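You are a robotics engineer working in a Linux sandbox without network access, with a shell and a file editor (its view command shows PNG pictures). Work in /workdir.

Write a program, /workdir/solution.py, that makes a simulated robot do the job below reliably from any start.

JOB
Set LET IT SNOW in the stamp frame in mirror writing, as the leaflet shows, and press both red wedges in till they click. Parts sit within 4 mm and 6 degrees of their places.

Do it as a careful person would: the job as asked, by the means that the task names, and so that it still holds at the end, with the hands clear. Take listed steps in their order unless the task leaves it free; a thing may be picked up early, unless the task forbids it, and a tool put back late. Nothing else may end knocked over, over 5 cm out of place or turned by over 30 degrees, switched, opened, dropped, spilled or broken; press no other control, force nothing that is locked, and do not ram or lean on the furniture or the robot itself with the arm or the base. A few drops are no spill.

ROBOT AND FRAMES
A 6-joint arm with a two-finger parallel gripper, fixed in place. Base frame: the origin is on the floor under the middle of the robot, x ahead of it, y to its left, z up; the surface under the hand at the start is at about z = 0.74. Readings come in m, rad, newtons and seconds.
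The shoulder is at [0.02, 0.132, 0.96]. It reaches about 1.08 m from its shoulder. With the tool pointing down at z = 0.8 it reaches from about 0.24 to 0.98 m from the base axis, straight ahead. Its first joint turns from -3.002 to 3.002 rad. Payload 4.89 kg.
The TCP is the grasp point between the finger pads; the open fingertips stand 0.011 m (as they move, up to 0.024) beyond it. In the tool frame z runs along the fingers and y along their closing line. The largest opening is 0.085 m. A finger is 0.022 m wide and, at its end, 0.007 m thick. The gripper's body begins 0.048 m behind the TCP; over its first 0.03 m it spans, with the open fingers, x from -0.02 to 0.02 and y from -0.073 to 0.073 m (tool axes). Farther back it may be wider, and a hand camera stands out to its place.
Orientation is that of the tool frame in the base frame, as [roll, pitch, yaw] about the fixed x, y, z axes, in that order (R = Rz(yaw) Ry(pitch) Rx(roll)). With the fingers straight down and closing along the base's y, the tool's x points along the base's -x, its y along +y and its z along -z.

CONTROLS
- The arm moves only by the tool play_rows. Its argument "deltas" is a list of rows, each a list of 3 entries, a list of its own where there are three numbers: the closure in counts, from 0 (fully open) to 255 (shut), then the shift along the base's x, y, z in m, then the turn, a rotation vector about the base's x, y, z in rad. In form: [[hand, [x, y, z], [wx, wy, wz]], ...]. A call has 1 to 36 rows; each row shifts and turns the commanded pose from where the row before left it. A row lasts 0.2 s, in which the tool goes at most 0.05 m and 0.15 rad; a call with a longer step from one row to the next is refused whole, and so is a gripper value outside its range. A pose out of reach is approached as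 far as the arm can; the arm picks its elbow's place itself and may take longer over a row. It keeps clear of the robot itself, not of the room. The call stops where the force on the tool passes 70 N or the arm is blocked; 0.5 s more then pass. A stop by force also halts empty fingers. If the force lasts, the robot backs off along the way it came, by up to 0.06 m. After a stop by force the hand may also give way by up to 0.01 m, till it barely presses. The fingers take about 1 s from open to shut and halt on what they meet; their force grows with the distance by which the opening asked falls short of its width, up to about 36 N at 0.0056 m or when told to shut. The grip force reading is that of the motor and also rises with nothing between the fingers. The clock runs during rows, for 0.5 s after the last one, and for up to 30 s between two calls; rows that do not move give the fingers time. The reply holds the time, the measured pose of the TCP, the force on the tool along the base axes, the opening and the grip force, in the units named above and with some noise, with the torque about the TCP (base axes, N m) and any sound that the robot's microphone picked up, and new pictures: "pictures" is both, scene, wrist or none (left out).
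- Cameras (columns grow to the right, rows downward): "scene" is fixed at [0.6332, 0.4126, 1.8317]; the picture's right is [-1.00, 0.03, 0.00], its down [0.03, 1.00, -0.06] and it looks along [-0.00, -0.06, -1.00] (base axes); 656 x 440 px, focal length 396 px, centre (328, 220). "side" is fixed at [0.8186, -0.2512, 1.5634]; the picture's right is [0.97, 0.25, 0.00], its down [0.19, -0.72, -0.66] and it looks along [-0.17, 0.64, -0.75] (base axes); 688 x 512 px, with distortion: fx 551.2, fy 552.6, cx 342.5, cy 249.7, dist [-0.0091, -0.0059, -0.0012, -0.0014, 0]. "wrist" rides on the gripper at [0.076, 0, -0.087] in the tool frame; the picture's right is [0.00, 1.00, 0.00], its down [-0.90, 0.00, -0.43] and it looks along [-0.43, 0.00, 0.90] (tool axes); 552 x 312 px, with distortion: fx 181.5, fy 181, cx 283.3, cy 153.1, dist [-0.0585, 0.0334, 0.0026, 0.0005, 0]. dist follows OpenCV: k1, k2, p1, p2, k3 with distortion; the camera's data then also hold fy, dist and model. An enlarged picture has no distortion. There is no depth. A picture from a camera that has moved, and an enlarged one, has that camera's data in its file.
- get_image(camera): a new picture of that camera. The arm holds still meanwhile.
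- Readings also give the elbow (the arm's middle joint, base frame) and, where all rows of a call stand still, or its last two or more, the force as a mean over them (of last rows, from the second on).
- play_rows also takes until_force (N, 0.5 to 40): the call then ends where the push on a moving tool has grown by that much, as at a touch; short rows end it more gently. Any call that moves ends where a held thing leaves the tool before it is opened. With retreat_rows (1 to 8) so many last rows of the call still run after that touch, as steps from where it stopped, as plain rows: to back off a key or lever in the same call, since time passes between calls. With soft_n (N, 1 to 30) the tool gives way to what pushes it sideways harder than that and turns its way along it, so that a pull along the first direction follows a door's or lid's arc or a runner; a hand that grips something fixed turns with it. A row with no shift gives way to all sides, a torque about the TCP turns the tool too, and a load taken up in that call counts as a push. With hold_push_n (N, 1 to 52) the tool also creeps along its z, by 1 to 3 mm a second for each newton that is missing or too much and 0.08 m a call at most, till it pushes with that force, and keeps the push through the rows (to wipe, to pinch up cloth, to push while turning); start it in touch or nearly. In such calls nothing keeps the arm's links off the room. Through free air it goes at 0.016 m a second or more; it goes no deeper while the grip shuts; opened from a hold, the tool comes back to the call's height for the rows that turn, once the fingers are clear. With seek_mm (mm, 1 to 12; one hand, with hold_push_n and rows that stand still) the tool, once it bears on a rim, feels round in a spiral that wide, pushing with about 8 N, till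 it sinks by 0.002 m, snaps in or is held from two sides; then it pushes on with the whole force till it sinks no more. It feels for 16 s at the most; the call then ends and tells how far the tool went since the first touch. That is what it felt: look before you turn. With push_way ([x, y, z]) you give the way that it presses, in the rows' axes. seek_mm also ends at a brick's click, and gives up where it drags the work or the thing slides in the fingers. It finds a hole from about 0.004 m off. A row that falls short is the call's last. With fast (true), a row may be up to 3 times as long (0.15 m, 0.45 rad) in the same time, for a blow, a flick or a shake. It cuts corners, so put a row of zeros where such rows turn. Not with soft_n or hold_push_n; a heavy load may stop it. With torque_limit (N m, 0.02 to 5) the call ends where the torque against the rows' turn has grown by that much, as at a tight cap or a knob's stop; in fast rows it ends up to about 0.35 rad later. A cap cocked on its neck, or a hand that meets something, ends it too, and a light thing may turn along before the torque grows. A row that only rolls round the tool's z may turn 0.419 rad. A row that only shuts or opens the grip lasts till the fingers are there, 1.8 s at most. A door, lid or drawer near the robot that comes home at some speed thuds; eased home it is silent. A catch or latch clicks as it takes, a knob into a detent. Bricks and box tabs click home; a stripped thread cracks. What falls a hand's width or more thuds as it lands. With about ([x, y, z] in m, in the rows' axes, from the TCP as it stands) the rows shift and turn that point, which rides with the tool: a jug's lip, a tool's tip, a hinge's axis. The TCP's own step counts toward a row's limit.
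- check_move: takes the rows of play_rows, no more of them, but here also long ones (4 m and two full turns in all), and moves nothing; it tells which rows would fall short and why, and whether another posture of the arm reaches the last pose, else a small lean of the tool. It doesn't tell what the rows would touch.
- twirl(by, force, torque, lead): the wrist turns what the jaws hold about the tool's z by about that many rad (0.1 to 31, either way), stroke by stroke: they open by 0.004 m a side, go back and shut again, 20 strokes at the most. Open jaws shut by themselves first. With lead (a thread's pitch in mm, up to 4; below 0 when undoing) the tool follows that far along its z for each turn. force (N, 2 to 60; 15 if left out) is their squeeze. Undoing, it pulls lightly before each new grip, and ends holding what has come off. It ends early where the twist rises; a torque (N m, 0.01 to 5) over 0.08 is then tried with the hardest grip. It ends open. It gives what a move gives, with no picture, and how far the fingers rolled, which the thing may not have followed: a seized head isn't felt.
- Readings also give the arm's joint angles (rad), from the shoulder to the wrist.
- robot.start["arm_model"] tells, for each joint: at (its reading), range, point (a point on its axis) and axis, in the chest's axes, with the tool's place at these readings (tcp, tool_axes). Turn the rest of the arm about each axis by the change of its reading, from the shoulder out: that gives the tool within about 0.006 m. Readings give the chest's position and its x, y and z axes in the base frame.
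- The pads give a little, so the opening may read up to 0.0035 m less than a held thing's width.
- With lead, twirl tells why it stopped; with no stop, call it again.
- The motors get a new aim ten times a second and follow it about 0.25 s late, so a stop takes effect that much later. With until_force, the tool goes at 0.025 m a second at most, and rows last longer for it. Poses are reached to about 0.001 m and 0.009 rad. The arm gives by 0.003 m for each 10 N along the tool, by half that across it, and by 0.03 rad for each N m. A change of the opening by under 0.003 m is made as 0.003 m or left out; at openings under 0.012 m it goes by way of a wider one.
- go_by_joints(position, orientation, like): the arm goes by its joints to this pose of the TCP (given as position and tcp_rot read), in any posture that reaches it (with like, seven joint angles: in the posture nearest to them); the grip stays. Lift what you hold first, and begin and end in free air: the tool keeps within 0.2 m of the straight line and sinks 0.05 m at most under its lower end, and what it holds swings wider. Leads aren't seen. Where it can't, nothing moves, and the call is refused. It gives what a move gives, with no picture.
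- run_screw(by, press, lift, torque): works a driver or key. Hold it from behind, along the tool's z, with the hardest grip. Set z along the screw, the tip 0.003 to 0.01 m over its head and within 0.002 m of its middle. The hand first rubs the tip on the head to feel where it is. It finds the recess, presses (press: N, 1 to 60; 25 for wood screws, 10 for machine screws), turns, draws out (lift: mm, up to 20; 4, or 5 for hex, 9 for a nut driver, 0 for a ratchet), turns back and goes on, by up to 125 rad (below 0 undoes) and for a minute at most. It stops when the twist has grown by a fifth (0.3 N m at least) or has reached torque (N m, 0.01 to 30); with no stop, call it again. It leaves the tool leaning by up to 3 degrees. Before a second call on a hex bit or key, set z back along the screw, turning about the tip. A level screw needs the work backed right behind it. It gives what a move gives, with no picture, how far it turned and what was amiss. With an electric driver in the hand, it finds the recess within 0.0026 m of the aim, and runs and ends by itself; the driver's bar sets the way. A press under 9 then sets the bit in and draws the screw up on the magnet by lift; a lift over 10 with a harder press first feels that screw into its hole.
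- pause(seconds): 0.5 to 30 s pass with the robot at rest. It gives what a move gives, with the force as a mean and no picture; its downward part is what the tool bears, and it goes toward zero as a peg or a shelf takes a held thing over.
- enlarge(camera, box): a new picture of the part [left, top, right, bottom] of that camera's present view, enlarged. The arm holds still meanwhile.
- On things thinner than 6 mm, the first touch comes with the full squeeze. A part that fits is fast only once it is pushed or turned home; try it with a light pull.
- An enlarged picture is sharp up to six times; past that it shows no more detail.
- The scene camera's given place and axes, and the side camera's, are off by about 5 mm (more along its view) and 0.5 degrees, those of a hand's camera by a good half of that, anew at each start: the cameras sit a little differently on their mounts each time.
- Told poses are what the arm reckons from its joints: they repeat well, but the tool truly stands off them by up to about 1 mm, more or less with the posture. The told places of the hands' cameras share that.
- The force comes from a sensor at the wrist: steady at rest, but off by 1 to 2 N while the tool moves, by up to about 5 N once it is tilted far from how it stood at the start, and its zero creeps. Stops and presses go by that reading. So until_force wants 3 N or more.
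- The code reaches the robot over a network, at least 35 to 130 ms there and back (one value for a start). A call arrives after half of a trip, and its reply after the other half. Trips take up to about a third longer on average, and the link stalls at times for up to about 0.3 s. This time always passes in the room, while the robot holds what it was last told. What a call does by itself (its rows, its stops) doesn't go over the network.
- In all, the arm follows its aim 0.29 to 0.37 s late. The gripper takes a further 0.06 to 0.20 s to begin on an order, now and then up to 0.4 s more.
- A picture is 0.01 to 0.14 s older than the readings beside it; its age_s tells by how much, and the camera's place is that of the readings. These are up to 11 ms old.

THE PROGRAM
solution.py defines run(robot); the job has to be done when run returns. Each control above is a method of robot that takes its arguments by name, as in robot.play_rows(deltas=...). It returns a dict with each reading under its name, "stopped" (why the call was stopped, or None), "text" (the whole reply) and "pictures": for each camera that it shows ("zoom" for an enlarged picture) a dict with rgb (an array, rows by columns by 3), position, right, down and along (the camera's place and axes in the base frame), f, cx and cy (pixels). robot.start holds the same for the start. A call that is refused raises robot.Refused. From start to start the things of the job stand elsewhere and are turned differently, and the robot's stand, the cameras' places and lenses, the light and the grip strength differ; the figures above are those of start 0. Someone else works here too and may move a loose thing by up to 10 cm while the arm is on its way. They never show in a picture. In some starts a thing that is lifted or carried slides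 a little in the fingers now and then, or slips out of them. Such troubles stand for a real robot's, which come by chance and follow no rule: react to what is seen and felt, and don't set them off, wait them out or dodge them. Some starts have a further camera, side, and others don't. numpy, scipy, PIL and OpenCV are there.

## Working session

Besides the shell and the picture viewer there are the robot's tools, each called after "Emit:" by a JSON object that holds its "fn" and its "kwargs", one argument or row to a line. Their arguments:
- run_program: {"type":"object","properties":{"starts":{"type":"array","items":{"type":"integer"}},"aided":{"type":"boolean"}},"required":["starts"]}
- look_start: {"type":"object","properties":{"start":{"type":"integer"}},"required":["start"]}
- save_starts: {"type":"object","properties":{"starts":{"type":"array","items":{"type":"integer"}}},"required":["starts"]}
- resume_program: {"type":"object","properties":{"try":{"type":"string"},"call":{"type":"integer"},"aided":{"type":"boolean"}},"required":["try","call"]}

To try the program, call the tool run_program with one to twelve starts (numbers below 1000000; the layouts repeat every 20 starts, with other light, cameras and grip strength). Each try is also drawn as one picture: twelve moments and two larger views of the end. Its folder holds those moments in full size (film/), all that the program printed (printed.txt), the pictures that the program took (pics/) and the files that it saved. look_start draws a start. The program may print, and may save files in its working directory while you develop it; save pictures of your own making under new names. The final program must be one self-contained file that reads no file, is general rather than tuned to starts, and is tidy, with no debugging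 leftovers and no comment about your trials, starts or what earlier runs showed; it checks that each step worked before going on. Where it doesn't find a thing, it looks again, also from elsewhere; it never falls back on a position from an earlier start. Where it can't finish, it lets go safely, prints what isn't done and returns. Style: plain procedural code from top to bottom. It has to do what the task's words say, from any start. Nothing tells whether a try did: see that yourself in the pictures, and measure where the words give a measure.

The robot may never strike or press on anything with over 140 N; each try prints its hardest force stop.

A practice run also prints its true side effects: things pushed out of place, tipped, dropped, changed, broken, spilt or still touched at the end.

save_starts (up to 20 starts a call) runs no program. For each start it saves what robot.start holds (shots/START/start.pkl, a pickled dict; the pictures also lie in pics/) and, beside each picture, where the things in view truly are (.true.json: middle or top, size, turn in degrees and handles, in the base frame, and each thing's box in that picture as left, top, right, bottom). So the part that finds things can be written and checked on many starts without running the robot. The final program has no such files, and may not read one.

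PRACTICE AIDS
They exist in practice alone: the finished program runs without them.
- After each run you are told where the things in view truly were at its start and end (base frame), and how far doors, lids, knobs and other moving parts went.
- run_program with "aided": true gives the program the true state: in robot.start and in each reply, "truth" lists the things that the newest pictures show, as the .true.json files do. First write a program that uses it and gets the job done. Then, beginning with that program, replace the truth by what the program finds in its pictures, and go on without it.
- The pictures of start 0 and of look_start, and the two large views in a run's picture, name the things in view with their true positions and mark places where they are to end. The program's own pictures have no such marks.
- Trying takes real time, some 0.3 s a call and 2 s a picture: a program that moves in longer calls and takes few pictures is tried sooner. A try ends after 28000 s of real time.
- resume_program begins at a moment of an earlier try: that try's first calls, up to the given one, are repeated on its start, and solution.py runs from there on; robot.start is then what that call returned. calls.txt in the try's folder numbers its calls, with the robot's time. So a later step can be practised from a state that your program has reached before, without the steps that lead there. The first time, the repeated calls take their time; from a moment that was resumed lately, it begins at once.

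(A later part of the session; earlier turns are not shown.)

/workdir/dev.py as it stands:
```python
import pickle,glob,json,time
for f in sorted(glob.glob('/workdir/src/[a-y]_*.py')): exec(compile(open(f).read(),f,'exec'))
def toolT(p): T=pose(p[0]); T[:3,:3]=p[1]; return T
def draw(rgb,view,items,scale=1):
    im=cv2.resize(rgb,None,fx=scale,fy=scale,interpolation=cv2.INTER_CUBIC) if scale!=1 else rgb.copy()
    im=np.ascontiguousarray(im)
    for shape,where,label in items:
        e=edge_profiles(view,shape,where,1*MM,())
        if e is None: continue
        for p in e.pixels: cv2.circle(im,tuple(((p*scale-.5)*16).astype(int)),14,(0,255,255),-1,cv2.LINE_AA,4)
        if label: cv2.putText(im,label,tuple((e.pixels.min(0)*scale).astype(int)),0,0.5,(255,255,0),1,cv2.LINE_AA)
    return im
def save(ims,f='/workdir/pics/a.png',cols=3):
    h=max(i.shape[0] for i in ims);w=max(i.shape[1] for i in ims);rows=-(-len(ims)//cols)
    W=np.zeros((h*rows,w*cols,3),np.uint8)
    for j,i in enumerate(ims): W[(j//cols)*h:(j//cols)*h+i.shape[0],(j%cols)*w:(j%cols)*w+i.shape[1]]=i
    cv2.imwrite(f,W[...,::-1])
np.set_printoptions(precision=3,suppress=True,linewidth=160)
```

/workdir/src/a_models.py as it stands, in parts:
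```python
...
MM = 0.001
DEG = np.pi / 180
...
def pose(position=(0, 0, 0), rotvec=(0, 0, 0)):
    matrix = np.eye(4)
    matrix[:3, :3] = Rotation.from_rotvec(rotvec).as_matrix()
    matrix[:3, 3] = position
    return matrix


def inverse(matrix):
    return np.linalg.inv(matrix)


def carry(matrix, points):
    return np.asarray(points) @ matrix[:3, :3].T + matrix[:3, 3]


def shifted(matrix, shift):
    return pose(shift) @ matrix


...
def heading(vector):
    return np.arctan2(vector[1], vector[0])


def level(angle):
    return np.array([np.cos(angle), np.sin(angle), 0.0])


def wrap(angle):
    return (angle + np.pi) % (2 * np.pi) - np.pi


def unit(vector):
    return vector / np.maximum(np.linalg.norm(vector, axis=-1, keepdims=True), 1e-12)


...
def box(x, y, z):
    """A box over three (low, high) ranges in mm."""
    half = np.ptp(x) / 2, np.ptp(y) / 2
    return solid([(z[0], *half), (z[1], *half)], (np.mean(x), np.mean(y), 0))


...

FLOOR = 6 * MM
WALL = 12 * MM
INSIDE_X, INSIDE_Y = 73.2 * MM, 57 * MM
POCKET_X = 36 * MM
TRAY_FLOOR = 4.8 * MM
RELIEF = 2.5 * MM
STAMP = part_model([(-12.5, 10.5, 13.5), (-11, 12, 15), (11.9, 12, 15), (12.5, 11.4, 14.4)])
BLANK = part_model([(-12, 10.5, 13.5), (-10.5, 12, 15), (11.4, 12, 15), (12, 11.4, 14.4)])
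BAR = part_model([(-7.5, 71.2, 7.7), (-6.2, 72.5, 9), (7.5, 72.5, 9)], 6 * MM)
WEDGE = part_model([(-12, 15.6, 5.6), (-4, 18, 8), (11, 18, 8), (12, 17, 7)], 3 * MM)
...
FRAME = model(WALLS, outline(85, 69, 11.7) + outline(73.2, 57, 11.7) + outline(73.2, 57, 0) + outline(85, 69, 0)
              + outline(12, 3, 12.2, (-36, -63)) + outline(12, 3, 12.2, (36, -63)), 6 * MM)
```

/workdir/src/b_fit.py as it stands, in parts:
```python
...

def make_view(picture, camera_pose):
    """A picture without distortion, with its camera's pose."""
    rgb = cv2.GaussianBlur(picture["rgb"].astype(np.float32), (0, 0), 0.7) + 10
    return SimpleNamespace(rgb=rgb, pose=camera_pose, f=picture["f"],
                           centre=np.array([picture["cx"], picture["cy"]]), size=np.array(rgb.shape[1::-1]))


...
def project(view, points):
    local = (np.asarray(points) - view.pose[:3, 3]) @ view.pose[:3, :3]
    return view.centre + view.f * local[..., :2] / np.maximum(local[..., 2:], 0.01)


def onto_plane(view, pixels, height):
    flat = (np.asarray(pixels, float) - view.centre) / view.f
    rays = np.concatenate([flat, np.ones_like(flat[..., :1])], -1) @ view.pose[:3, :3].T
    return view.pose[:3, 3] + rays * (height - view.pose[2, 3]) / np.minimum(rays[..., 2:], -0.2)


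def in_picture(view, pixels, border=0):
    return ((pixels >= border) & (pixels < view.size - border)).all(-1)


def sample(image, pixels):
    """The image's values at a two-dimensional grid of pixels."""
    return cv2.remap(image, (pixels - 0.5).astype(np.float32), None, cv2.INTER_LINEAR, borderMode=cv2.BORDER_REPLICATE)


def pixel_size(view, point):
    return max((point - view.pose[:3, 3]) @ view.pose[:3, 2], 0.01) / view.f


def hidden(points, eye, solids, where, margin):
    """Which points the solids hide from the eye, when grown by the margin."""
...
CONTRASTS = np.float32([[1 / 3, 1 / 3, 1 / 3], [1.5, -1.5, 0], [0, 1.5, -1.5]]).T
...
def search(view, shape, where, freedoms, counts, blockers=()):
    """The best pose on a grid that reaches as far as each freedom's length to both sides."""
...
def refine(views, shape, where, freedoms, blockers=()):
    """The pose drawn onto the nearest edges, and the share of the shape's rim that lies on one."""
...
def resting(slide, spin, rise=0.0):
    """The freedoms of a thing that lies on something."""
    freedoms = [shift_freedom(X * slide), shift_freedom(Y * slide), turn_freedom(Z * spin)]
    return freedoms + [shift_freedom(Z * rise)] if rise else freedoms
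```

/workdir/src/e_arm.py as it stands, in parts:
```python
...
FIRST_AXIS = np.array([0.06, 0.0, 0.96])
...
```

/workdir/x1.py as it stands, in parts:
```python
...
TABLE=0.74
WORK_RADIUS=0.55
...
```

```bash
cd /workdir && mkdir -p data && for s in $(seq 0 19); do f=$(ls runs/*_start$s/survey.pkl | tail -1); cp $f data/survey$s.pkl; done; cat >> dev.py <<'EOF'
def survey(s):
    whole,P,truth,tool=pickle.load(open(f'/workdir/data/survey{s}.pkl','rb'))
    T=json.load(open(f'/workdir/shots/{s}/pics/000_scene.true.json'))['things']
    return whole,make_view(whole,P),T
EOF
cat > t2.py <<'EOF'
exec(open('dev.py').read())
w,v,T=survey(14); print(w['rgb'].shape); cv2.imwrite('pics/a.png',w['rgb'][:1100,100:1900,::-1])
EOF
python3 t2.py
```

```text
(1320, 1968, 3)
```

View /workdir/pics/a.png

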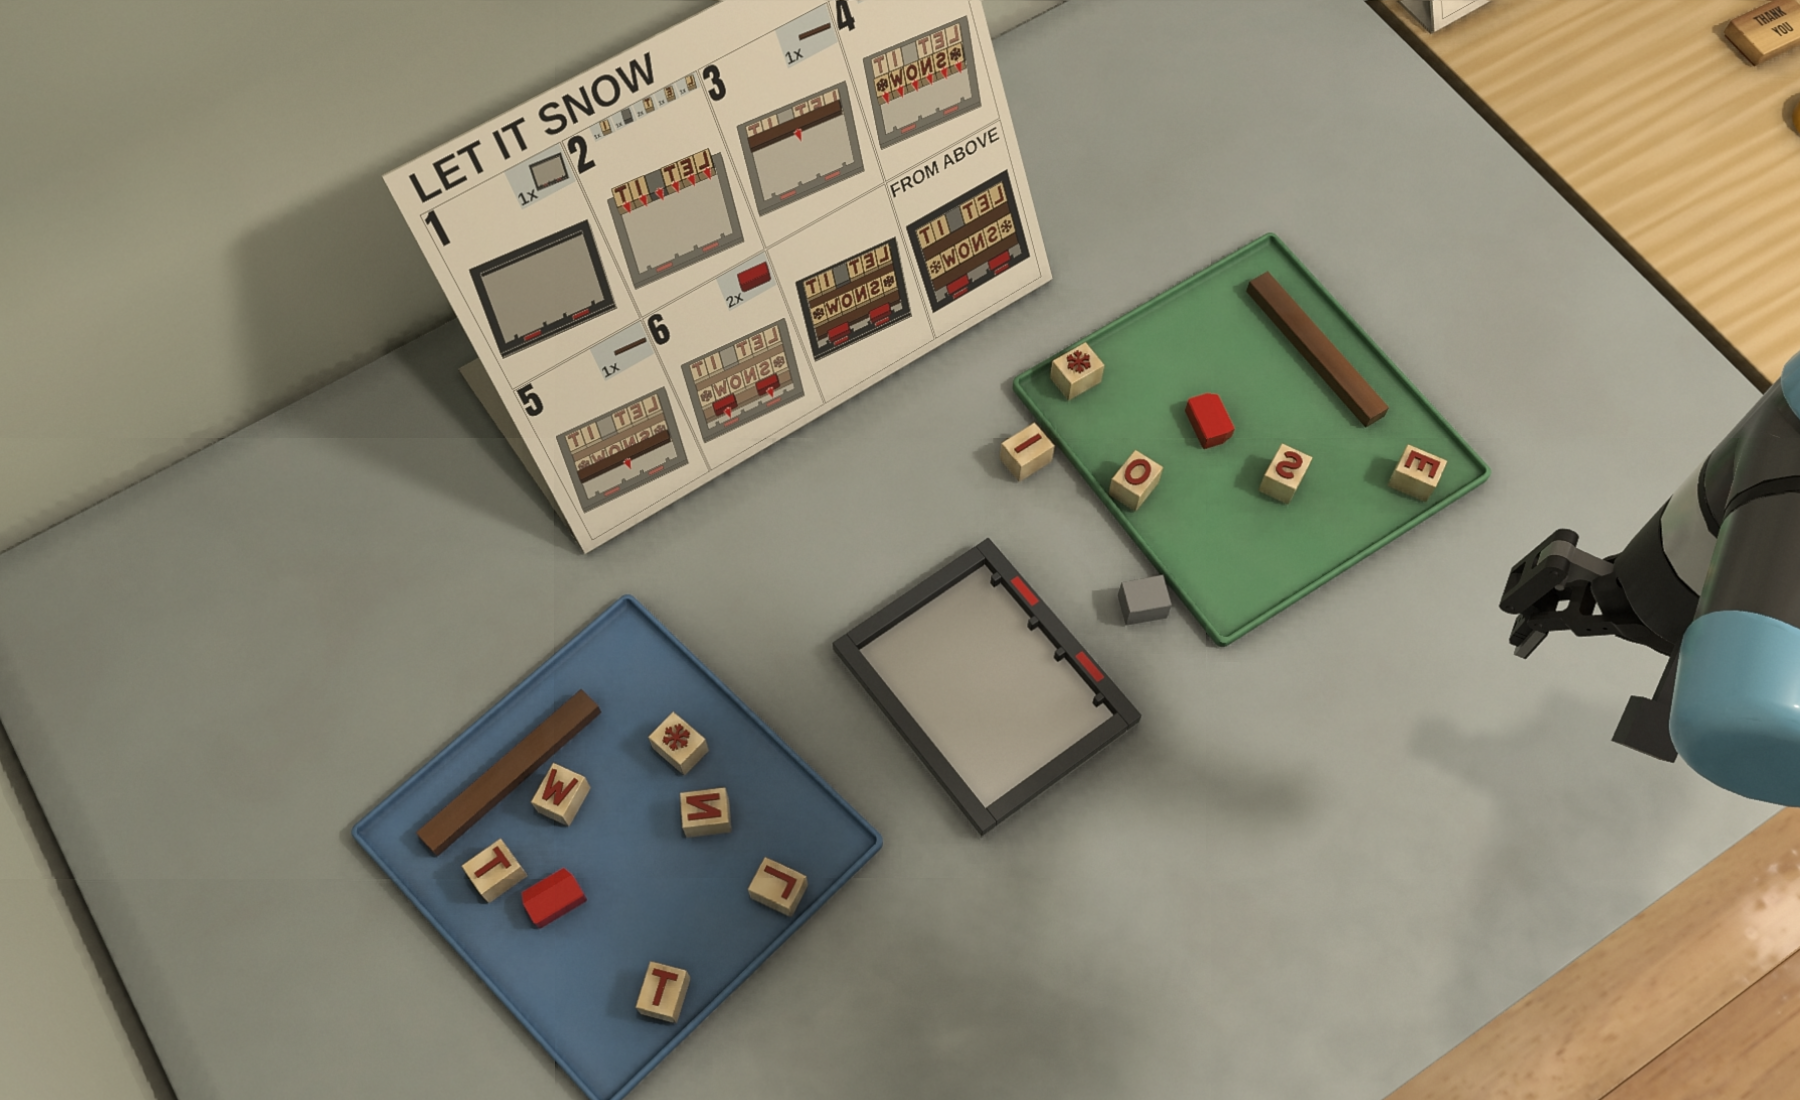

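```bash
cd /workdir && cat > t3.py <<'EOF'
exec(open('dev.py').read())
def chroma(c): l=np.log(c); return np.stack([l[...,0]-l[...,1],l[...,1]-l[...,2],l.mean(-1)],-1)
for s in range(20):
    w,v,T=survey(s)
    mid=onto_plane(v,v.centre,0.74)
    g=mid+np.stack(np.meshgrid(np.linspace(-.4,.4,80),np.linspace(-.4,.4,80),[0]),-1)[:,:,0]
    px=project(v,g); tab=np.median(chroma(sample(v.rgb,px))[in_picture(v,px)],0)
    f=T[0]; F=pose([*f['centre'][:2],0.746],Z*f['yaw']*DEG)
    F1=search(v,FRAME,F,resting(20*MM,2*DEG),(21,21,5)); F1,sc=refine([v],FRAME,F1,resting(3*MM,2*DEG)); off=(F1-F)[:3,3]
    out={}
    def col(P): return np.median(chroma(sample(v.rgb,project(v,P)[None]))[0],0)-tab
    out['wall']=[col(carry(F1,[[x*MM,.063,.012] for x in range(-70,70,10)]))]
    out['mark']=[col(carry(F1,[[x*MM,-.063,.012] for x in (-40,-36,-32,32,36,40)]))]
    for t in T[1:]:
        k='bar' if 'bar' in t['name'] else 'wedge' if 'wedge' in t['name'] else 'blank' if 'blank' in t['name'] else 'stamp'
        W=pose([t['centre'][0],t['centre'][1],t['foot_top_z'][1]],Z*t['yaw']*DEG); W=shifted(W,off)
        pts=[[x*MM,y*MM,0] for x in (-9,-4,0,4,9) for y in (-11,11)]+[[x*MM,y*MM,0] for x in (-9,9) for y in (-6,0,6)] if k=='stamp' else [[x*MM,y*MM,0] for x in (-4,0,4) for y in (-3,0,3)]
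        out.setdefault(k,[]).append(col(carry(W,pts)))
    st=pickle.load(open(f'shots/{s}/start.pkl','rb')); wr=np.median(chroma(st['pictures']['wrist']['rgb'][:200,120:430]+10.).reshape(-1,3),0)
    fm=lambda a:'%5.2f%5.2f%5.2f'%tuple(a)
    print('%2d'%s,'off',(off[:2]*1000).round(),'tab',fm(tab),'wr',fm(wr),*[k+' '+fm(np.median(o,0)) for k,o in sorted(out.items())])
EOF
python3 t3.py
```

```text
 0 off [ 4. 15.] tab -0.02 0.07 4.87 wr -0.07 0.02 5.07 bar  0.30 0.22-0.65 blank  0.03-0.01-0.01 mark  1.07 0.05-0.58 stamp  0.14 0.18 0.11 wall  0.02-0.02-0.53 wedge  1.10 0.07-0.64
 1 off [-1.  4.] tab  0.00 0.07 4.99 wr -0.01 0.07 5.00 bar  0.32 0.24-0.66 blank  0.03-0.02-0.02 mark  1.08 0.04-0.52 stamp  0.14 0.18 0.08 wall  0.01-0.03-0.72 wedge  1.05 0.07-0.74
 2 off [ 2. 10.] tab -0.01 0.05 4.78 wr -0.01 0.09 4.97 bar  0.31 0.23-0.64 blank  0.03-0.03 0.00 mark  1.06 0.04-0.51 stamp  0.13 0.18 0.10 wall  0.02-0.03-0.65 wedge  1.15 0.09-0.68
 3 off [ 2. -7.] tab  0.00 0.10 4.87 wr  0.01 0.06 5.19 bar  0.32 0.25-0.63 blank  0.03-0.02 0.01 mark  1.16 0.07-0.60 stamp  0.13 0.16 0.14 wall  0.01-0.04-0.66 wedge  1.15 0.08-0.61
 4 off [ 3. -7.] tab -0.05 0.04 4.80 wr  0.02 0.05 4.93 bar  0.31 0.23-0.62 blank  0.03-0.02 0.03 mark  1.08 0.05-0.54 stamp  0.15 0.19 0.16 wall  0.02-0.03-0.64 wedge  1.16 0.09-0.65
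 5 off [ 3. -0.] tab  0.01 0.10 4.85 wr -0.01 0.07 5.24 bar  0.32 0.24-0.62 blank  0.03-0.01-0.03 mark  1.08 0.05-0.54 stamp  0.13 0.18 0.17 wall  0.01-0.02-0.75 wedge  1.17 0.09-0.66
 6 off [-0.  9.] tab -0.00 0.06 4.86 wr -0.07 0.03 5.05 bar  0.32 0.24-0.59 blank  0.03-0.03 0.05 mark  1.14 0.05-0.53 stamp  0.14 0.18 0.22 wall  0.01-0.03-0.71 wedge  1.24 0.09-0.67
 7 off [ 2. -1.] tab  0.01 0.11 4.80 wr  0.02 0.13 5.08 bar  0.32 0.25-0.63 blank  0.03-0.01-0.04 mark  1.08 0.06-0.55 stamp  0.14 0.19 0.18 wall  0.01-0.03-0.75 wedge  1.20 0.08-0.64
 8 off [6. 4.] tab -0.03 0.08 4.85 wr -0.02 0.08 4.98 bar  0.31 0.24-0.59 blank  0.03-0.02-0.01 mark  1.01 0.04-0.46 stamp  0.14 0.18 0.14 wall  0.02-0.03-0.60 wedge  1.17 0.08-0.62
 9 off [ 9. -2.] tab -0.03 0.03 4.69 wr -0.01 0.04 4.89 bar  0.27 0.18-0.51 blank  0.03-0.01 0.03 mark  0.99 0.03-0.43 stamp  0.13 0.16 0.16 wall  0.03-0.02-0.50 wedge  0.93 0.03-0.41
10 off [2. 4.] tab  0.04 0.08 4.92 wr  0.12 0.08 5.01 bar  0.31 0.24-0.59 blank  0.03-0.02-0.02 mark  1.03 0.04-0.50 stamp  0.13 0.18 0.14 wall  0.02-0.02-0.66 wedge  1.12 0.08-0.61
11 off [13. -4.] tab  0.04 0.09 4.87 wr  0.01 0.08 4.80 bar  0.32 0.25-0.63 blank  0.03-0.02 0.02 mark  1.07 0.05-0.51 stamp  0.14 0.18 0.18 wall  0.02-0.03-0.69 wedge  1.23 0.09-0.70
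12 off [1. 0.] tab -0.01 0.07 4.75 wr -0.01 0.07 4.85 bar  0.29 0.21-0.54 blank  0.03-0.02 0.07 mark  1.04 0.04-0.47 stamp  0.14 0.18 0.21 wall  0.01-0.03-0.51 wedge  1.16 0.07-0.68
13 off [-7.  8.] tab -0.01 0.06 5.05 wr -0.01 0.08 4.83 bar  0.31 0.24-0.67 blank  0.03-0.01-0.03 mark  1.08 0.05-0.58 stamp  0.14 0.18 0.14 wall  0.02-0.02-0.73 wedge  1.20 0.10-0.72
14 off [18. -7.] tab  0.01 0.12 4.91 wr  0.01 0.11 4.98 bar  0.32 0.23-0.62 blank  0.03-0.02 0.00 mark  1.07 0.04-0.55 stamp  0.14 0.16 0.06 wall  0.02-0.02-0.79 wedge  1.15 0.09-0.64
15 off [-8. -4.] tab -0.05 0.02 4.79 wr -0.06 0.03 5.12 bar  0.31 0.24-0.64 blank  0.03-0.02-0.03 mark  1.11 0.06-0.59 stamp  0.13 0.18 0.15 wall  0.02-0.02-0.58 wedge  1.07 0.06-0.57
16 off [-8.  7.] tab -0.03 0.05 4.76 wr  0.01 0.07 4.78 bar  0.32 0.24-0.66 blank  0.03-0.02-0.01 mark  1.17 0.05-0.65 stamp  0.14 0.19 0.19 wall  0.01-0.03-0.71 wedge  1.21 0.07-0.67
17 off [-4.  9.] tab  0.02 0.04 4.96 wr -0.01 0.03 4.97 bar  0.32 0.24-0.63 blank  0.03-0.02 0.01 mark  1.05 0.04-0.51 stamp  0.14 0.18 0.12 wall  0.01-0.03-0.69 wedge  1.10 0.06-0.59
18 off [ 3. -6.] tab -0.01 0.07 4.85 wr -0.01 0.08 4.89 bar  0.33 0.26-0.60 blank  0.03-0.02 0.01 mark  1.14 0.06-0.58 stamp  0.14 0.19 0.17 wall  0.01-0.03-0.69 wedge  1.15 0.07-0.59
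19 off [ 4. -5.] tab  0.00 0.12 4.84 wr -0.01 0.10 4.87 bar  0.31 0.23-0.61 blank  0.03-0.02-0.01 mark  1.06 0.05-0.50 stamp  0.14 0.19 0.16 wall  0.02-0.03-0.68 wedge  1.08 0.07-0.57
```

```bash
cd /workdir && python3 - <<'EOF'
s=open('src/b_fit.py').read()
s=s.replace('''def make_view(picture, camera_pose):
    """A picture without distortion, with its camera's pose."""
    rgb = cv2.GaussianBlur(picture["rgb"].astype(np.float32), (0, 0), 0.7) + 10
''','''def make_view(picture, camera_pose, table_colour=1.0):
    """A picture without distortion, with its camera's pose and with colours relative to the table's."""
    rgb = (cv2.GaussianBlur(picture["rgb"].astype(np.float32), (0, 0), 0.7) + 10) / table_colour
''')
s=s.replace('''def pixel_size(view, point):''','''def rectified(view, plane, half, cell):
    """What the view shows of a plane round its origin; rows follow the plane's y and columns its x."""
    x, y = ((np.arange(count) - (count - 1) / 2) * cell for count in np.rint(2 * np.asarray(half) / cell).astype(int))
    return sample(view.rgb, project(view, carry(plane, np.dstack([*np.meshgrid(x, y), np.zeros((len(y), len(x)))]))))


def pixel_size(view, point):''')
open('src/b_fit.py','w').write(s)
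s=open('src/a_models.py').read()
s=s.replace("FLOOR = 6 * MM\n","TABLE = 0.74\nWORK_RADIUS = 0.55\nFLOOR = 6 * MM\n")
s+='''
# Colours relative to the table's, as logarithms of red / green, green / blue and brightness, with their spreads.
WOOD = (0.14, 0.18, 0.1), (0.05, 0.06, 0.4)
GREY = (0.03, -0.02, 0.0), (0.035, 0.04, 0.3)
BROWN = (0.31, 0.24, -0.6), (0.08, 0.08, 0.4)
RED = (1.1, 0.07, -0.6), (0.3, 0.15, 0.6)
BLACK = (0.02, -0.03, -0.7), (0.06, 0.06, 0.2)
PAPER = (0.09, 0.06, 0.25), (0.018, 0.03, 0.25)


def snowflake():
    arms = [level((90 + 60 * k) * DEG) for k in range(6)]
    twigs = [[5.6 * arm, 5.6 * arm + 3.3 * level(heading(arm) + side * 45 * DEG)] for arm in arms for side in (1, -1)]
    return [np.array(line)[:, :2] for line in [[0 * arm, 8.7 * arm] for arm in arms] + twigs]


HALF_S = np.array([(0, 0), (3.5, 1.2), (5.6, 4.5), (3.5, 7.8), (0, 9), (-4.5, 7)])

# The mirrored signs on the stamps: the width of the stroke and its lines, in mm.
SIGNS = {
    "L": (4, [[(5, 9), (5, -9), (-5.5, -9)]]),
    "E": (4, [[(-5, 9), (5, 9), (5, -9), (-5, -9)], [(5, 0), (-3, 0)]]),
    "T": (4, [[(-6, 9), (6, 9)], [(0, 9), (0, -9)]]),
    "I": (4, [[(0, 9), (0, -9)]]),
    "S": (4, [HALF_S, -HALF_S]),
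    "N": (4, [[(-6, 9), (-6, -9), (6, 9), (6, -9)]]),
    "O": (4, [[level(angle)[:2] * (6.5, 9) for angle in np.linspace(0, 2 * np.pi, 25)]]),
    "W": (3.2, [[(-8.2, 9.5), (-4.3, -8.5), (0, 3.7), (4.3, -8.5), (8.2, 9.5)]]),
    "snowflake": (1.8, snowflake()),
}
ONE_WAY_UP = ("L", "E", "T", "W")

# The rows as seen from above with the red marks nearest, from left to right.
ROWS = [["T", "I", "blank", "T", "E", "L"], ["snowflake", "W", "O", "N", "S", "snowflake"]]
'''
open('src/a_models.py','w').write(s)
EOF
cat > src/c_find.py <<'EOF'


# ---------------------------------------------------------------- finding things in a picture

TINTS = np.float32([[1, -1, 0], [0, 1, -1], [1 / 3, 1 / 3, 1 / 3]]).T
CELL = 2 * MM
SIGN_CELL = 0.5 * MM
HALF_TURN = pose(rotvec=Z * np.pi)

UPRIGHT = np.eye(4)
ON_FRONT, ON_FLANK, ON_HEAD = pose(rotvec=X * np.pi / 2), pose(rotvec=Y * np.pi / 2), pose(rotvec=X * np.pi)

# For each family of parts: its shape, its colour, and the ways in which it usually lies and in which it may fall.
FAMILIES = {
    "stamp": (STAMP, WOOD, [UPRIGHT], [ON_FLANK, ON_FRONT, ON_HEAD]),
    "blank": (BLANK, GREY, [UPRIGHT], [ON_FRONT]),
    "bar": (BAR, BROWN, [UPRIGHT], [ON_FRONT]),
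    "wedge": (WEDGE, RED, [ON_FRONT, UPRIGHT], [ON_FLANK, ON_HEAD]),
}


def likeness(rgb, colour):
    """How well each pixel has the colour, from 0 to 1."""
    miss = (((np.log(rgb) @ TINTS - np.float32(colour[0])) / np.float32(colour[1])) ** 2).sum(-1)
    return 1 / (1 + (miss / 5) ** 2)


def colour_share(view, plane, half, colour):
    return float(likeness(rectified(view, plane, half, min(half) / 4), colour).mean())


def rectangles(view, middle, radius, half, colour, least):
    """The poses of level rectangles of this size and colour round the middle, the clearest first."""
    reach = radius + np.hypot(*half[:2]) + 3 * CELL
    rgb = cv2.resize(rectified(view, pose(middle), (reach, reach), CELL / 2), None, fx=0.5, fy=0.5, interpolation=cv2.INTER_AREA)
    layers = np.dstack([cv2.GaussianBlur(np.log(rgb) @ CONTRASTS, (0, 0), 0.7), likeness(rgb, colour)])
    centre, size = (len(rgb) - 1) / 2, rgb.shape[:2]
    cells = np.rint(np.asarray(half[:2]) / CELL).astype(int)
    best, yaws = np.zeros(size, np.float32), np.zeros(size)
    for yaw in range(0, 180, 6):
        warp = cv2.getRotationMatrix2D((centre, centre), yaw, 1)
        first, second, third, match = cv2.split(cv2.warpAffine(layers, warp, size))
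        score = 0
        for axis, kernel in enumerate([(1, 2 * cells[1] - 1), (2 * cells[0] - 1, 1)]):
            slope = np.sqrt(sum(cv2.Sobel(layer, -1, 1 - axis, axis, ksize=1) ** 2 for layer in (first, second, third)))
            edge, inside = cv2.blur(slope / (slope + 0.06), kernel), cv2.blur(match, kernel)
            for side in (1, -1):
                score += np.sqrt(np.abs(np.roll(edge, side * cells[axis], 1 - axis) ** 2
                                        * np.roll(inside, side * (cells[axis] - 1), 1 - axis)))
        score = cv2.warpAffine(score / 4, warp, size, flags=cv2.WARP_INVERSE_MAP | cv2.INTER_LINEAR)
        yaws[score > best] = yaw * DEG
        best = np.maximum(best, score)
    rows, columns = np.nonzero((best > least) & (best == cv2.dilate(best, np.ones((7, 7)))))
    found = sorted(zip(best[rows, columns], (columns - centre) * CELL, (rows - centre) * CELL, yaws[rows, columns]), reverse=True)
    return [pose(middle + [x, y, 0], Z * yaw) for _, x, y, yaw in found if np.hypot(x, y) < radius]


def sign_picture(width, lines):
    canvas = np.zeros((224, 176), np.uint8)
    for line in lines:
        cv2.polylines(canvas, [np.int32(np.array(line) * 8 + (88, 112))], False, 255, int(width * 8))
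    return cv2.GaussianBlur(cv2.resize(canvas, (44, 56), interpolation=cv2.INTER_AREA).astype(np.float32), (0, 0), 1)


SIGN_PICTURES = {name: sign_picture(*sign) for name, sign in SIGNS.items()}


def read_sign(view, where):
    """How well the sign on a stamp can be read, its name, and the stamp's pose with the sign upright."""
    face = where @ pose(Z * (STAMP.half[2] + 0.7 * RELIEF))
    if unit(view.pose[:3, 3] - face[:3, 3]) @ face[:3, 2] < 0.25:
        return 0.0, "stamp", where
    readings = []
    for turn in (UPRIGHT, HALF_TURN):
        ink = np.clip(np.log(rectified(view, face @ turn, (12 * MM, 15 * MM), SIGN_CELL)) @ np.float32([1, -2, 1]), 0.1, 0.7)
        readings += [(float(cv2.matchTemplate(ink, picture, cv2.TM_CCOEFF_NORMED).max()), name, where @ turn)
                     for name, picture in SIGN_PICTURES.items() if ink.max() > 0.3]
    return max(readings, key=lambda reading: reading[0], default=(0.0, "stamp", where))


def extent(shape, where):
    """Half the size of a part along the axes of the frame in which its pose is given."""
    return np.abs(where[:3, :3]) @ shape.half


def fit_part(view, family, top, stance, blockers):
    """The part that lies in this stance with its top face about here, and how sure that is."""
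    shape, colour = FAMILIES[family][:2]
    half = extent(shape, stance)
    start = top @ pose(-Z * half[2])
    best = None
    for turn in (UPRIGHT, HALF_TURN) if family == "wedge" and abs(stance[2, 2]) < 0.5 else (UPRIGHT,):
        where = search(view, shape, start @ turn @ stance, resting(4 * MM, 5 * DEG, 3 * MM), (9, 9, 7, 3), blockers)
        where, score = refine([view], shape, where, resting(2 * MM, 2 * DEG, 2 * MM), blockers)
        if best is None or score > best.score:
            best = SimpleNamespace(name=family, family=family, shape=shape, pose=where, score=score)
    share = colour_share(view, best.pose @ inverse(stance) @ pose(Z * half[2]), half[:2] - 2 * MM, colour)
    if family == "stamp" and stance is UPRIGHT:
        share, best.name, best.pose = read_sign(view, best.pose)
    best.score *= min(1.0, share / 0.8)
    return best


def find_parts(view, middle, radius, families, blockers=(), fallen=False):
    """The loose parts of these families within the radius, the surest first."""
    parts = []
    for family in families:
        shape, colour, usual, others = FAMILIES[family]
        for stance in usual + others * fallen:
            half = extent(shape, stance)
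            level_of_top = np.r_[middle[:2], TABLE + TRAY_FLOOR / 2 + 2 * half[2]]
            tops = [top for top in rectangles(view, level_of_top, radius, half, colour, 0.3)
                    if not any(hidden(top[None, :3, 3], view.pose[:3, 3], solids, place, 0)[0] for solids, place in blockers)]
            parts += [fit_part(view, family, top, stance, blockers) for top in tops[:30]]
    kept = []
    for part in sorted(parts, key=lambda part: -part.score):
        if part.score > 0.6 and not any(covers(other, part.pose[:3, 3], 5 * MM) for other in kept):
            kept.append(part)
    return kept


def covers(part, point, margin):
    return bool((np.abs(carry(inverse(part.pose), point)) < part.shape.half + margin).all())


def find_frame(view, middle, radius):
    """The frame's pose, or None."""
    for top in rectangles(view, np.r_[middle[:2], TABLE + FLOOR + WALL], radius, (85 * MM, 69 * MM), BLACK, 0.15)[:5]:
        for turn in (UPRIGHT, HALF_TURN):
            where = search(view, FRAME, top @ pose(-Z * WALL) @ turn, resting(7 * MM, 5 * DEG), (11, 11, 11))
            where, score = refine([view], FRAME, where, resting(2 * MM, 2 * DEG))
            marks = [colour_share(view, where @ pose([x, -63 * MM, WALL]), (9 * MM, 2 * MM), RED) for x in (-POCKET_X, POCKET_X)]
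            if score > 0.45 and max(marks) > 0.4:
                return where
    return None


def find_leaflet(view, middle):
    """The space that the leaflet takes up, as a list of none or one pair of solids and pose."""
    paper = likeness(cv2.blur(rectified(view, pose(middle), (WORK_RADIUS, WORK_RADIUS), CELL), (3, 3)), PAPER) > 0.5
    paper = cv2.morphologyEx(np.uint8(paper), cv2.MORPH_OPEN, np.ones((3, 3)))
    paper = cv2.morphologyEx(paper, cv2.MORPH_CLOSE, np.ones((7, 7)))
    outlines = cv2.findContours(paper, cv2.RETR_EXTERNAL, cv2.CHAIN_APPROX_SIMPLE)[0]
    hull = max((cv2.convexHull(points) for points in outlines), key=cv2.contourArea, default=None)
    if hull is None or cv2.contourArea(hull) * CELL ** 2 < 0.025:
        return []
    corners = (cv2.approxPolyDP(hull, 5, True)[:, 0] - (len(paper) - 1) / 2) * CELL + middle[:2]
    outward = middle - FIRST_AXIS
    left, right = max(zip(corners, np.roll(corners, -1, 0)),
                      key=lambda ends: (ends[1] - ends[0]) @ [outward[1], -outward[0]])
    half = np.linalg.norm(right - left) / 2 / MM
    foot = pose([*(left + right) / 2, TABLE], Z * heading(right - left))
    return [([box((-half, half), (0, 100), (0, 300))], foot @ pose(rotvec=-X * 30 * DEG))]
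EOF
cat > t4.py <<'EOF'
exec(open('dev.py').read())
import sys
NAME=lambda n:'bar' if 'bar' in n else 'wedge' if 'wedge' in n else 'blank' if 'blank' in n else 'snowflake' if 'snow' in n else n.split()[1].upper()
ims=[]
for s in map(int,sys.argv[1:]) if len(sys.argv)>1 else range(20):
    w,v,T=survey(s); mid=onto_plane(v,v.centre,TABLE)
    v=make_view(w,v.pose,np.median(rectified(v,pose(mid),(.4,.4),.01),(0,1)))
    t0=time.time(); F=find_frame(v,mid,0.3); t1=time.time(); L=find_leaflet(v,mid)
    if F is None: print(s,'no frame'); continue
    off=F[:3,3]-[*T[0]['centre'][:2],F[2,3]]
    P=find_parts(v,F[:3,3],0.5,FAMILIES,L+[([box((-85,85),(-69,69),(0,40))],F)]); t2=time.time()
    msg=[];errs=[];used=set()
    for t in T[1:]:
        c=[(np.linalg.norm((p.pose[:3,3]-off-t['centre'])[:2]),i) for i,p in enumerate(P) if p.name==NAME(t['name'])]
        if not c or min(c)[0]>.012: msg.append('MISS '+t['name']); continue
        d,i=min(c); p=P[i]; used.add(i); errs.append((d,p.score))
        dy=wrap(heading(p.pose[:3,0])-t['yaw']*DEG)/DEG
        if p.name not in ONE_WAY_UP and not(p.name=='wedge' and t['tilt']): dy=(dy+90)%180-90
        if p.name=='wedge':
            dy=(dy+90)%180-90
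            if (abs(p.pose[2,2])<.5)!=(t['tilt']>45): msg.append('STANCE')
        if abs(dy)>4: msg.append('yaw %s %.0f'%(p.name,dy))
    extra=[(p.name,round(p.score,2)) for i,p in enumerate(P) if i not in used]
    errs=np.array(errs)
    print(s,'F %.1f'%(wrap(heading(F[:3,0])-T[0]['yaw']*DEG)/DEG),'leaf',[round(np.ptp(l[0][0].corners[:,0]),3) for l in L],'maxerr %.1f minscore %.2f'%(errs[:,0].max()*1000,errs[:,1].min()),msg,extra,'t %.1f %.1f'%(t1-t0,t2-t1))
    im=draw(w['rgb'],v,[(FRAME,F,'')]+[(p.shape,p.pose,p.name) for p in P])
    for sol,pl in L:
        c=project(v,carry(pl,sol[0].corners[[2,3,7,6]])); cv2.polylines(im,[np.int32(c)],True,(255,0,255),6)
    ims.append(cv2.resize(im,(492,330),interpolation=cv2.INTER_AREA))
save(ims,cols=4)
EOF
python3 t4.py
```

```text
0 F -0.3 leaf [] maxerr 2.9 minscore 0.64 [] [('bar', 0.81), ('wedge', 0.81)] t 0.2 2.9
1 F 0.1 leaf [np.float64(0.428)] maxerr 6.1 minscore 0.85 [] [('wedge', 0.95)] t 0.2 2.9
2 no frame
3 F -0.1 leaf [] maxerr 3.1 minscore 0.87 [] [('wedge', 0.99)] t 0.2 2.8
4 F 0.4 leaf [np.float64(0.416)] maxerr 2.8 minscore 0.85 [] [('wedge', 0.62)] t 0.2 2.8
5 F -0.1 leaf [] maxerr 5.9 minscore 0.73 [] [('wedge', 0.96)] t 0.2 2.8
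6 F -0.3 leaf [np.float64(0.297)] maxerr 3.9 minscore 0.79 [] [('wedge', 0.68)] t 0.2 3.0
7 F -0.2 leaf [] maxerr 3.9 minscore 0.85 [] [('wedge', 0.97), ('blank', 0.61)] t 0.2 2.9
8 F 0.4 leaf [] maxerr 4.4 minscore 0.88 [] [('wedge', 0.91)] t 0.2 2.9
9 F -0.8 leaf [np.float64(0.417)] maxerr 3.9 minscore 0.71 [] [('wedge', 0.97)] t 0.2 2.9
10 F 0.1 leaf [np.float64(0.28)] maxerr 5.6 minscore 0.68 [] [('wedge', 0.72)] t 0.2 2.8
11 F 0.1 leaf [] maxerr 3.9 minscore 0.71 [] [('wedge', 0.86)] t 0.2 3.1
12 F 0.0 leaf [np.float64(0.31)] maxerr 2.7 minscore 0.78 [] [('wedge', 0.74)] t 0.2 2.9
13 F -0.1 leaf [np.float64(0.17)] maxerr 3.3 minscore 0.73 [] [('wedge', 0.68), ('bar', 0.6)] t 0.2 2.9
14 F 0.9 leaf [np.float64(0.243)] maxerr 11.7 minscore 0.81 ['MISS letter e stamp', 'MISS letter s stamp', 'MISS spacing bar'] [('wedge', 0.99), ('S', 0.9), ('E', 0.89), ('bar', 0.83)] t 0.2 2.7
15 F 0.2 leaf [np.float64(0.126)] maxerr 5.2 minscore 0.74 [] [('bar', 0.73), ('wedge', 0.7)] t 0.2 2.9
16 F -0.3 leaf [np.float64(0.159)] maxerr 11.0 minscore 0.77 [] [('wedge', 0.82)] t 0.2 2.9
17 no frame
18 F 0.4 leaf [] maxerr 5.6 minscore 0.71 [] [('wedge', 0.99)] t 0.2 2.7
19 F 0.2 leaf [np.float64(0.277)] maxerr 3.4 minscore 0.78 [] [('wedge', 0.84)] t 0.2 2.2
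```

View /workdir/pics/a.png

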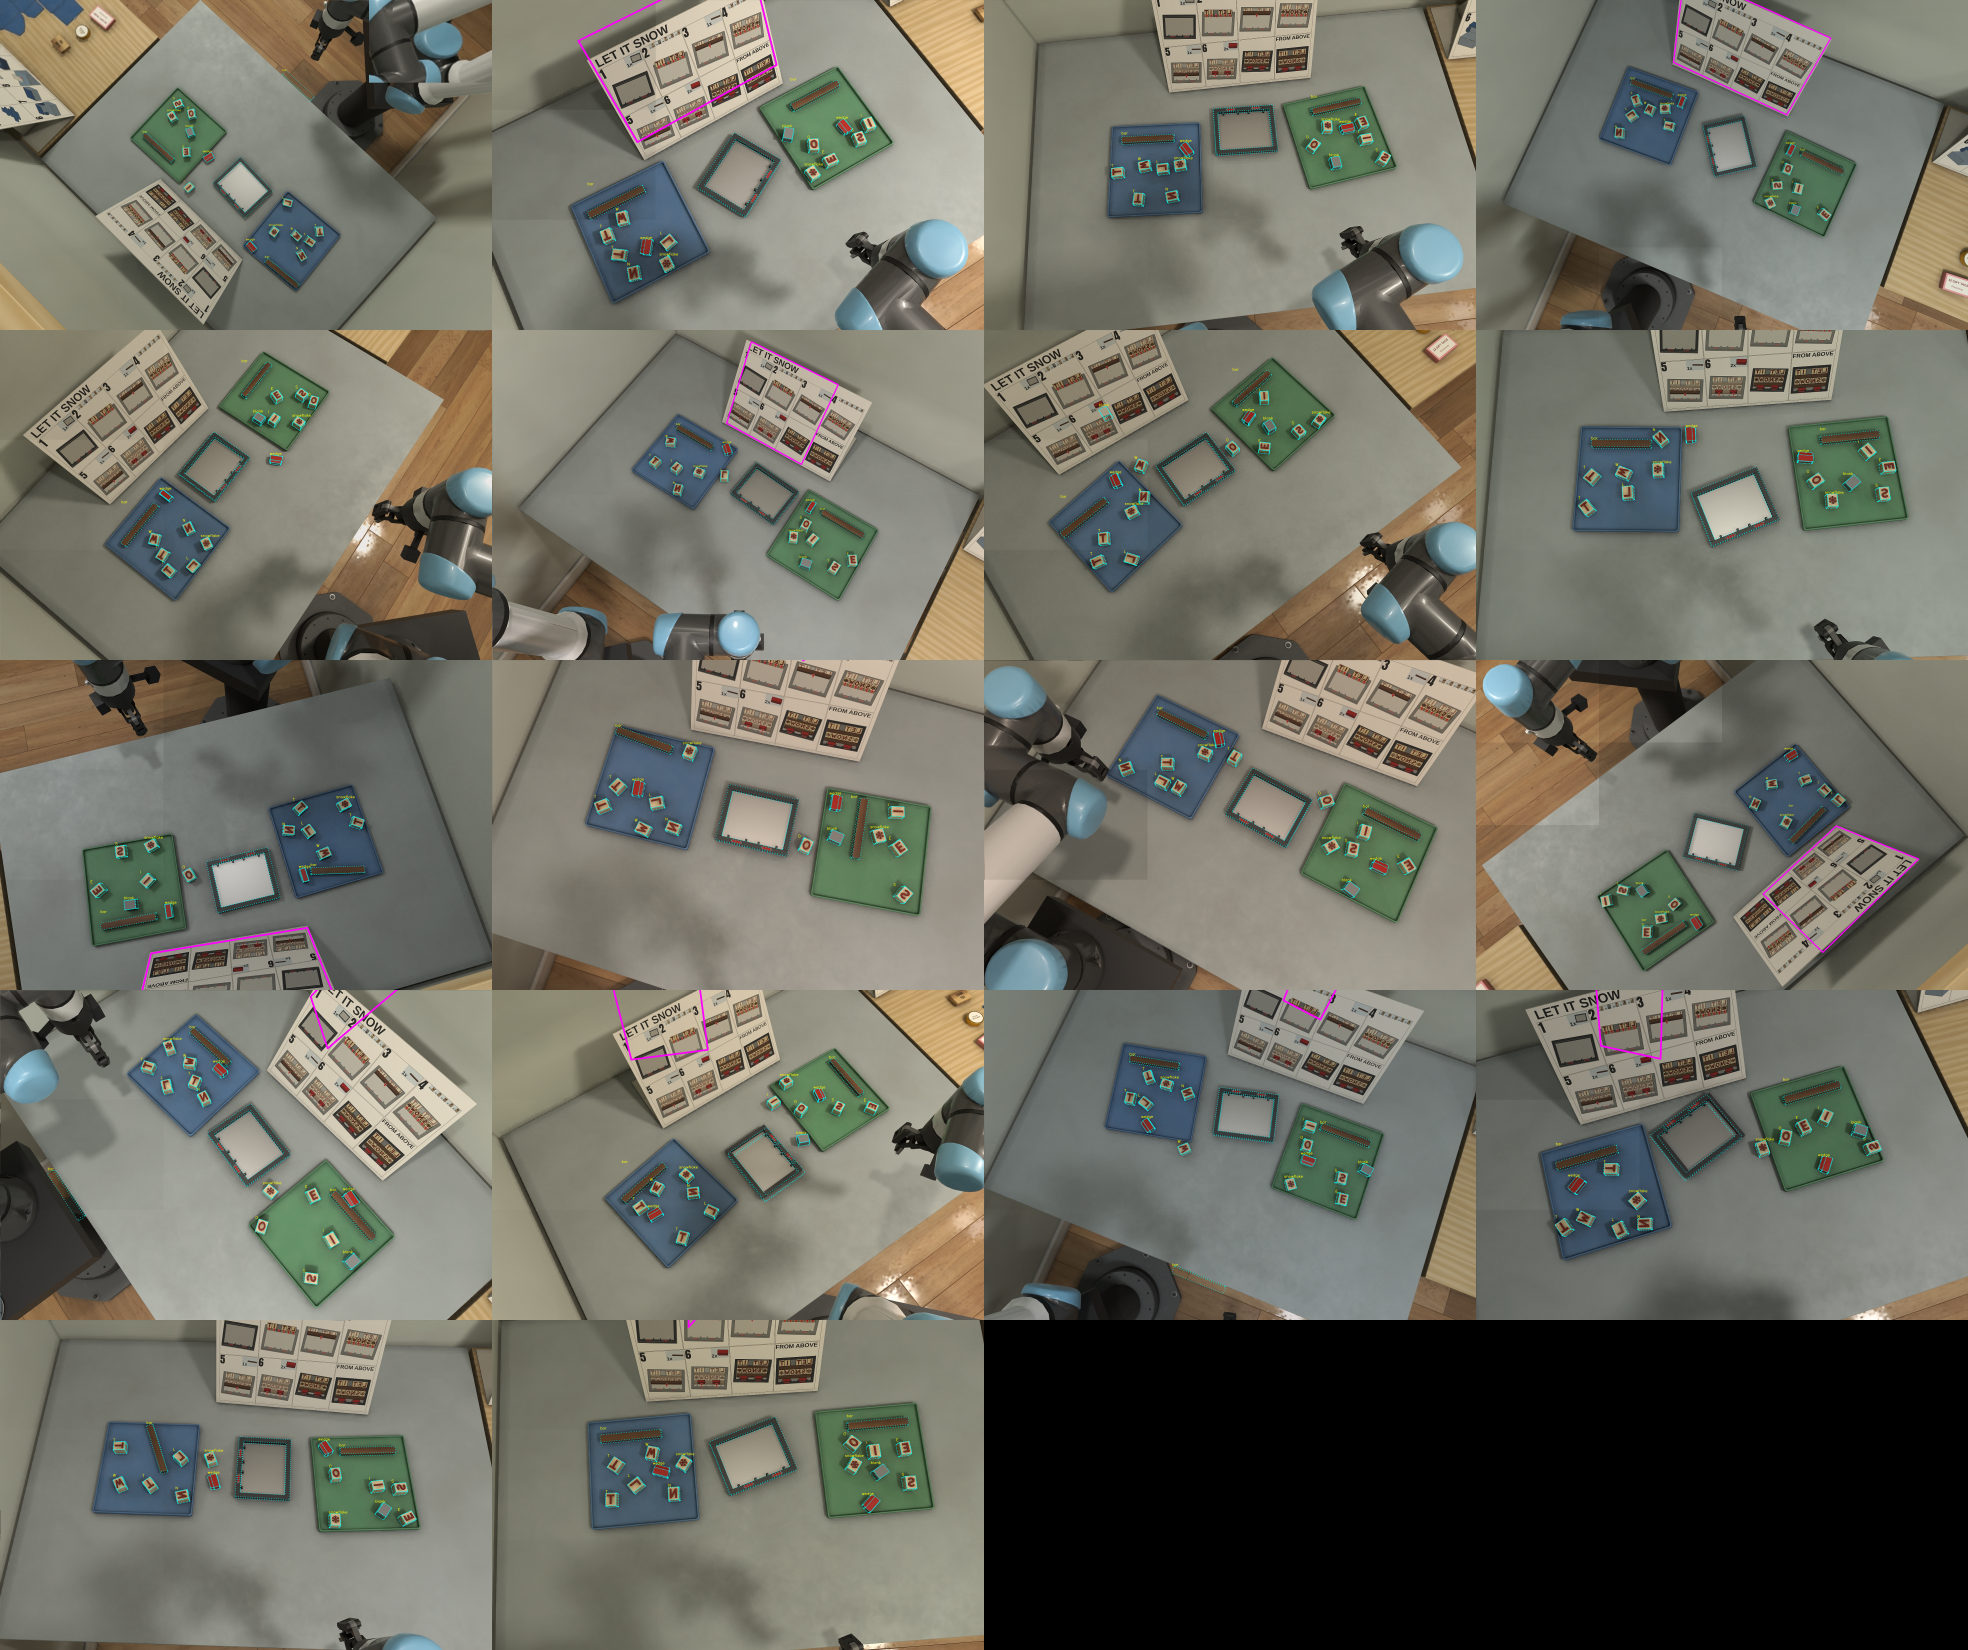

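```bash
cd /workdir && cat > t5.py <<'EOF'
exec(open('dev.py').read())
for s in range(20):
    w,v,T=survey(s); mid=onto_plane(v,v.centre,TABLE)
    v=make_view(w,v.pose,np.median(rectified(v,pose(mid),(.4,.4),.01),(0,1)))
    f=T[0]; 
    if s in (2,17):
        for top in rectangles(v, np.r_[mid[:2], TABLE + FLOOR + WALL], .3, (85 * MM, 69 * MM), BLACK, 0.1)[:3]:
            for turn in (UPRIGHT, HALF_TURN):
                where = search(v, FRAME, top @ pose(-Z * WALL) @ turn, resting(7 * MM, 5 * DEG), (11, 11, 11))
                where, score = refine([v], FRAME, where, resting(2 * MM, 2 * DEG))
                print(s,top[:2,3]-f['centre'][:2],heading(top[:3,0])/DEG,heading(where[:3,0])/DEG,f['yaw'],where[:2,3]-f['centre'][:2],score)
    # paper colour: brightest smooth pixels behind the frame
    c=np.array(f['centre']); out=unit((c-FIRST_AXIS)*[1,1,0])
    g=np.log(rectified(v,pose(c+out*.27,Z*heading(out)),(.07,.1),.002))@TINTS
    g=g.reshape(-1,3); g=g[g[:,2]>np.percentile(g[:,2],65)]
    print(s,np.median(g,0))
EOF
python3 t5.py
```

```text
0 [0.033 0.027 0.293]
1 [0.057 0.022 0.351]
2 [0.001 0.01 ] 114.0 115.07467316310871 -64.0 [0.003 0.01 ] 0.4469008305479415
2 [0.001 0.01 ] 114.0 -64.9497813378677 -64.0 [0.003 0.01 ] 0.4428022102023365
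2 [-0.005 -0.012] 24.0 25.15879138985403 -64.0 [-0.004 -0.012] 0.430775871668882
2 [-0.005 -0.012] 24.0 -154.83037814458882 -64.0 [-0.004 -0.012] 0.4256704178243385
2 [ 0.019 -0.002] 24.0 25.180898815259805 -64.0 [0.023 0.001] 0.4191664098683844
2 [ 0.019 -0.002] 24.0 -154.82175955968253 -64.0 [0.023 0.001] 0.4151941482185437
2 [0.035 0.034 0.268]
3 [0.048 0.024 0.36 ]
4 [0.056 0.031 0.334]
5 [0.034 0.022 0.288]
6 [0.057 0.028 0.376]
7 [0.031 0.035 0.294]
8 [0.041 0.027 0.254]
9 [0.058 0.03  0.334]
10 [0.05  0.038 0.311]
11 [0.048 0.041 0.33 ]
12 [0.055 0.027 0.352]
13 [0.049 0.041 0.294]
14 [0.058 0.01  0.308]
15 [0.048 0.037 0.311]
16 [0.049 0.041 0.326]
17 [-0.008  0.02 ] 138.0 136.08910610052376 -45.0 [-0.014  0.02 ] 0.3079917544625545
17 [-0.008  0.02 ] 138.0 -43.899723451571234 -45.0 [-0.014  0.02 ] 0.30789435071752147
17 [ 0.034 -0.026] 138.0 135.22437814634725 -45.0 [ 0.04  -0.032] 0.2752067033191258
17 [ 0.034 -0.026] 138.0 -43.67432833835889 -45.0 [ 0.04  -0.032] 0.18343904345796958
17 [0.064 0.136] 138.0 135.3268108189269 -45.0 [0.057 0.128] 0.3018192565593006
17 [0.064 0.136] 138.0 -44.67580045920105 -45.0 [0.057 0.128] 0.302189228933805
17 [0.045 0.031 0.301]
18 [0.049 0.034 0.332]
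19 [0.047 0.037 0.313]
```

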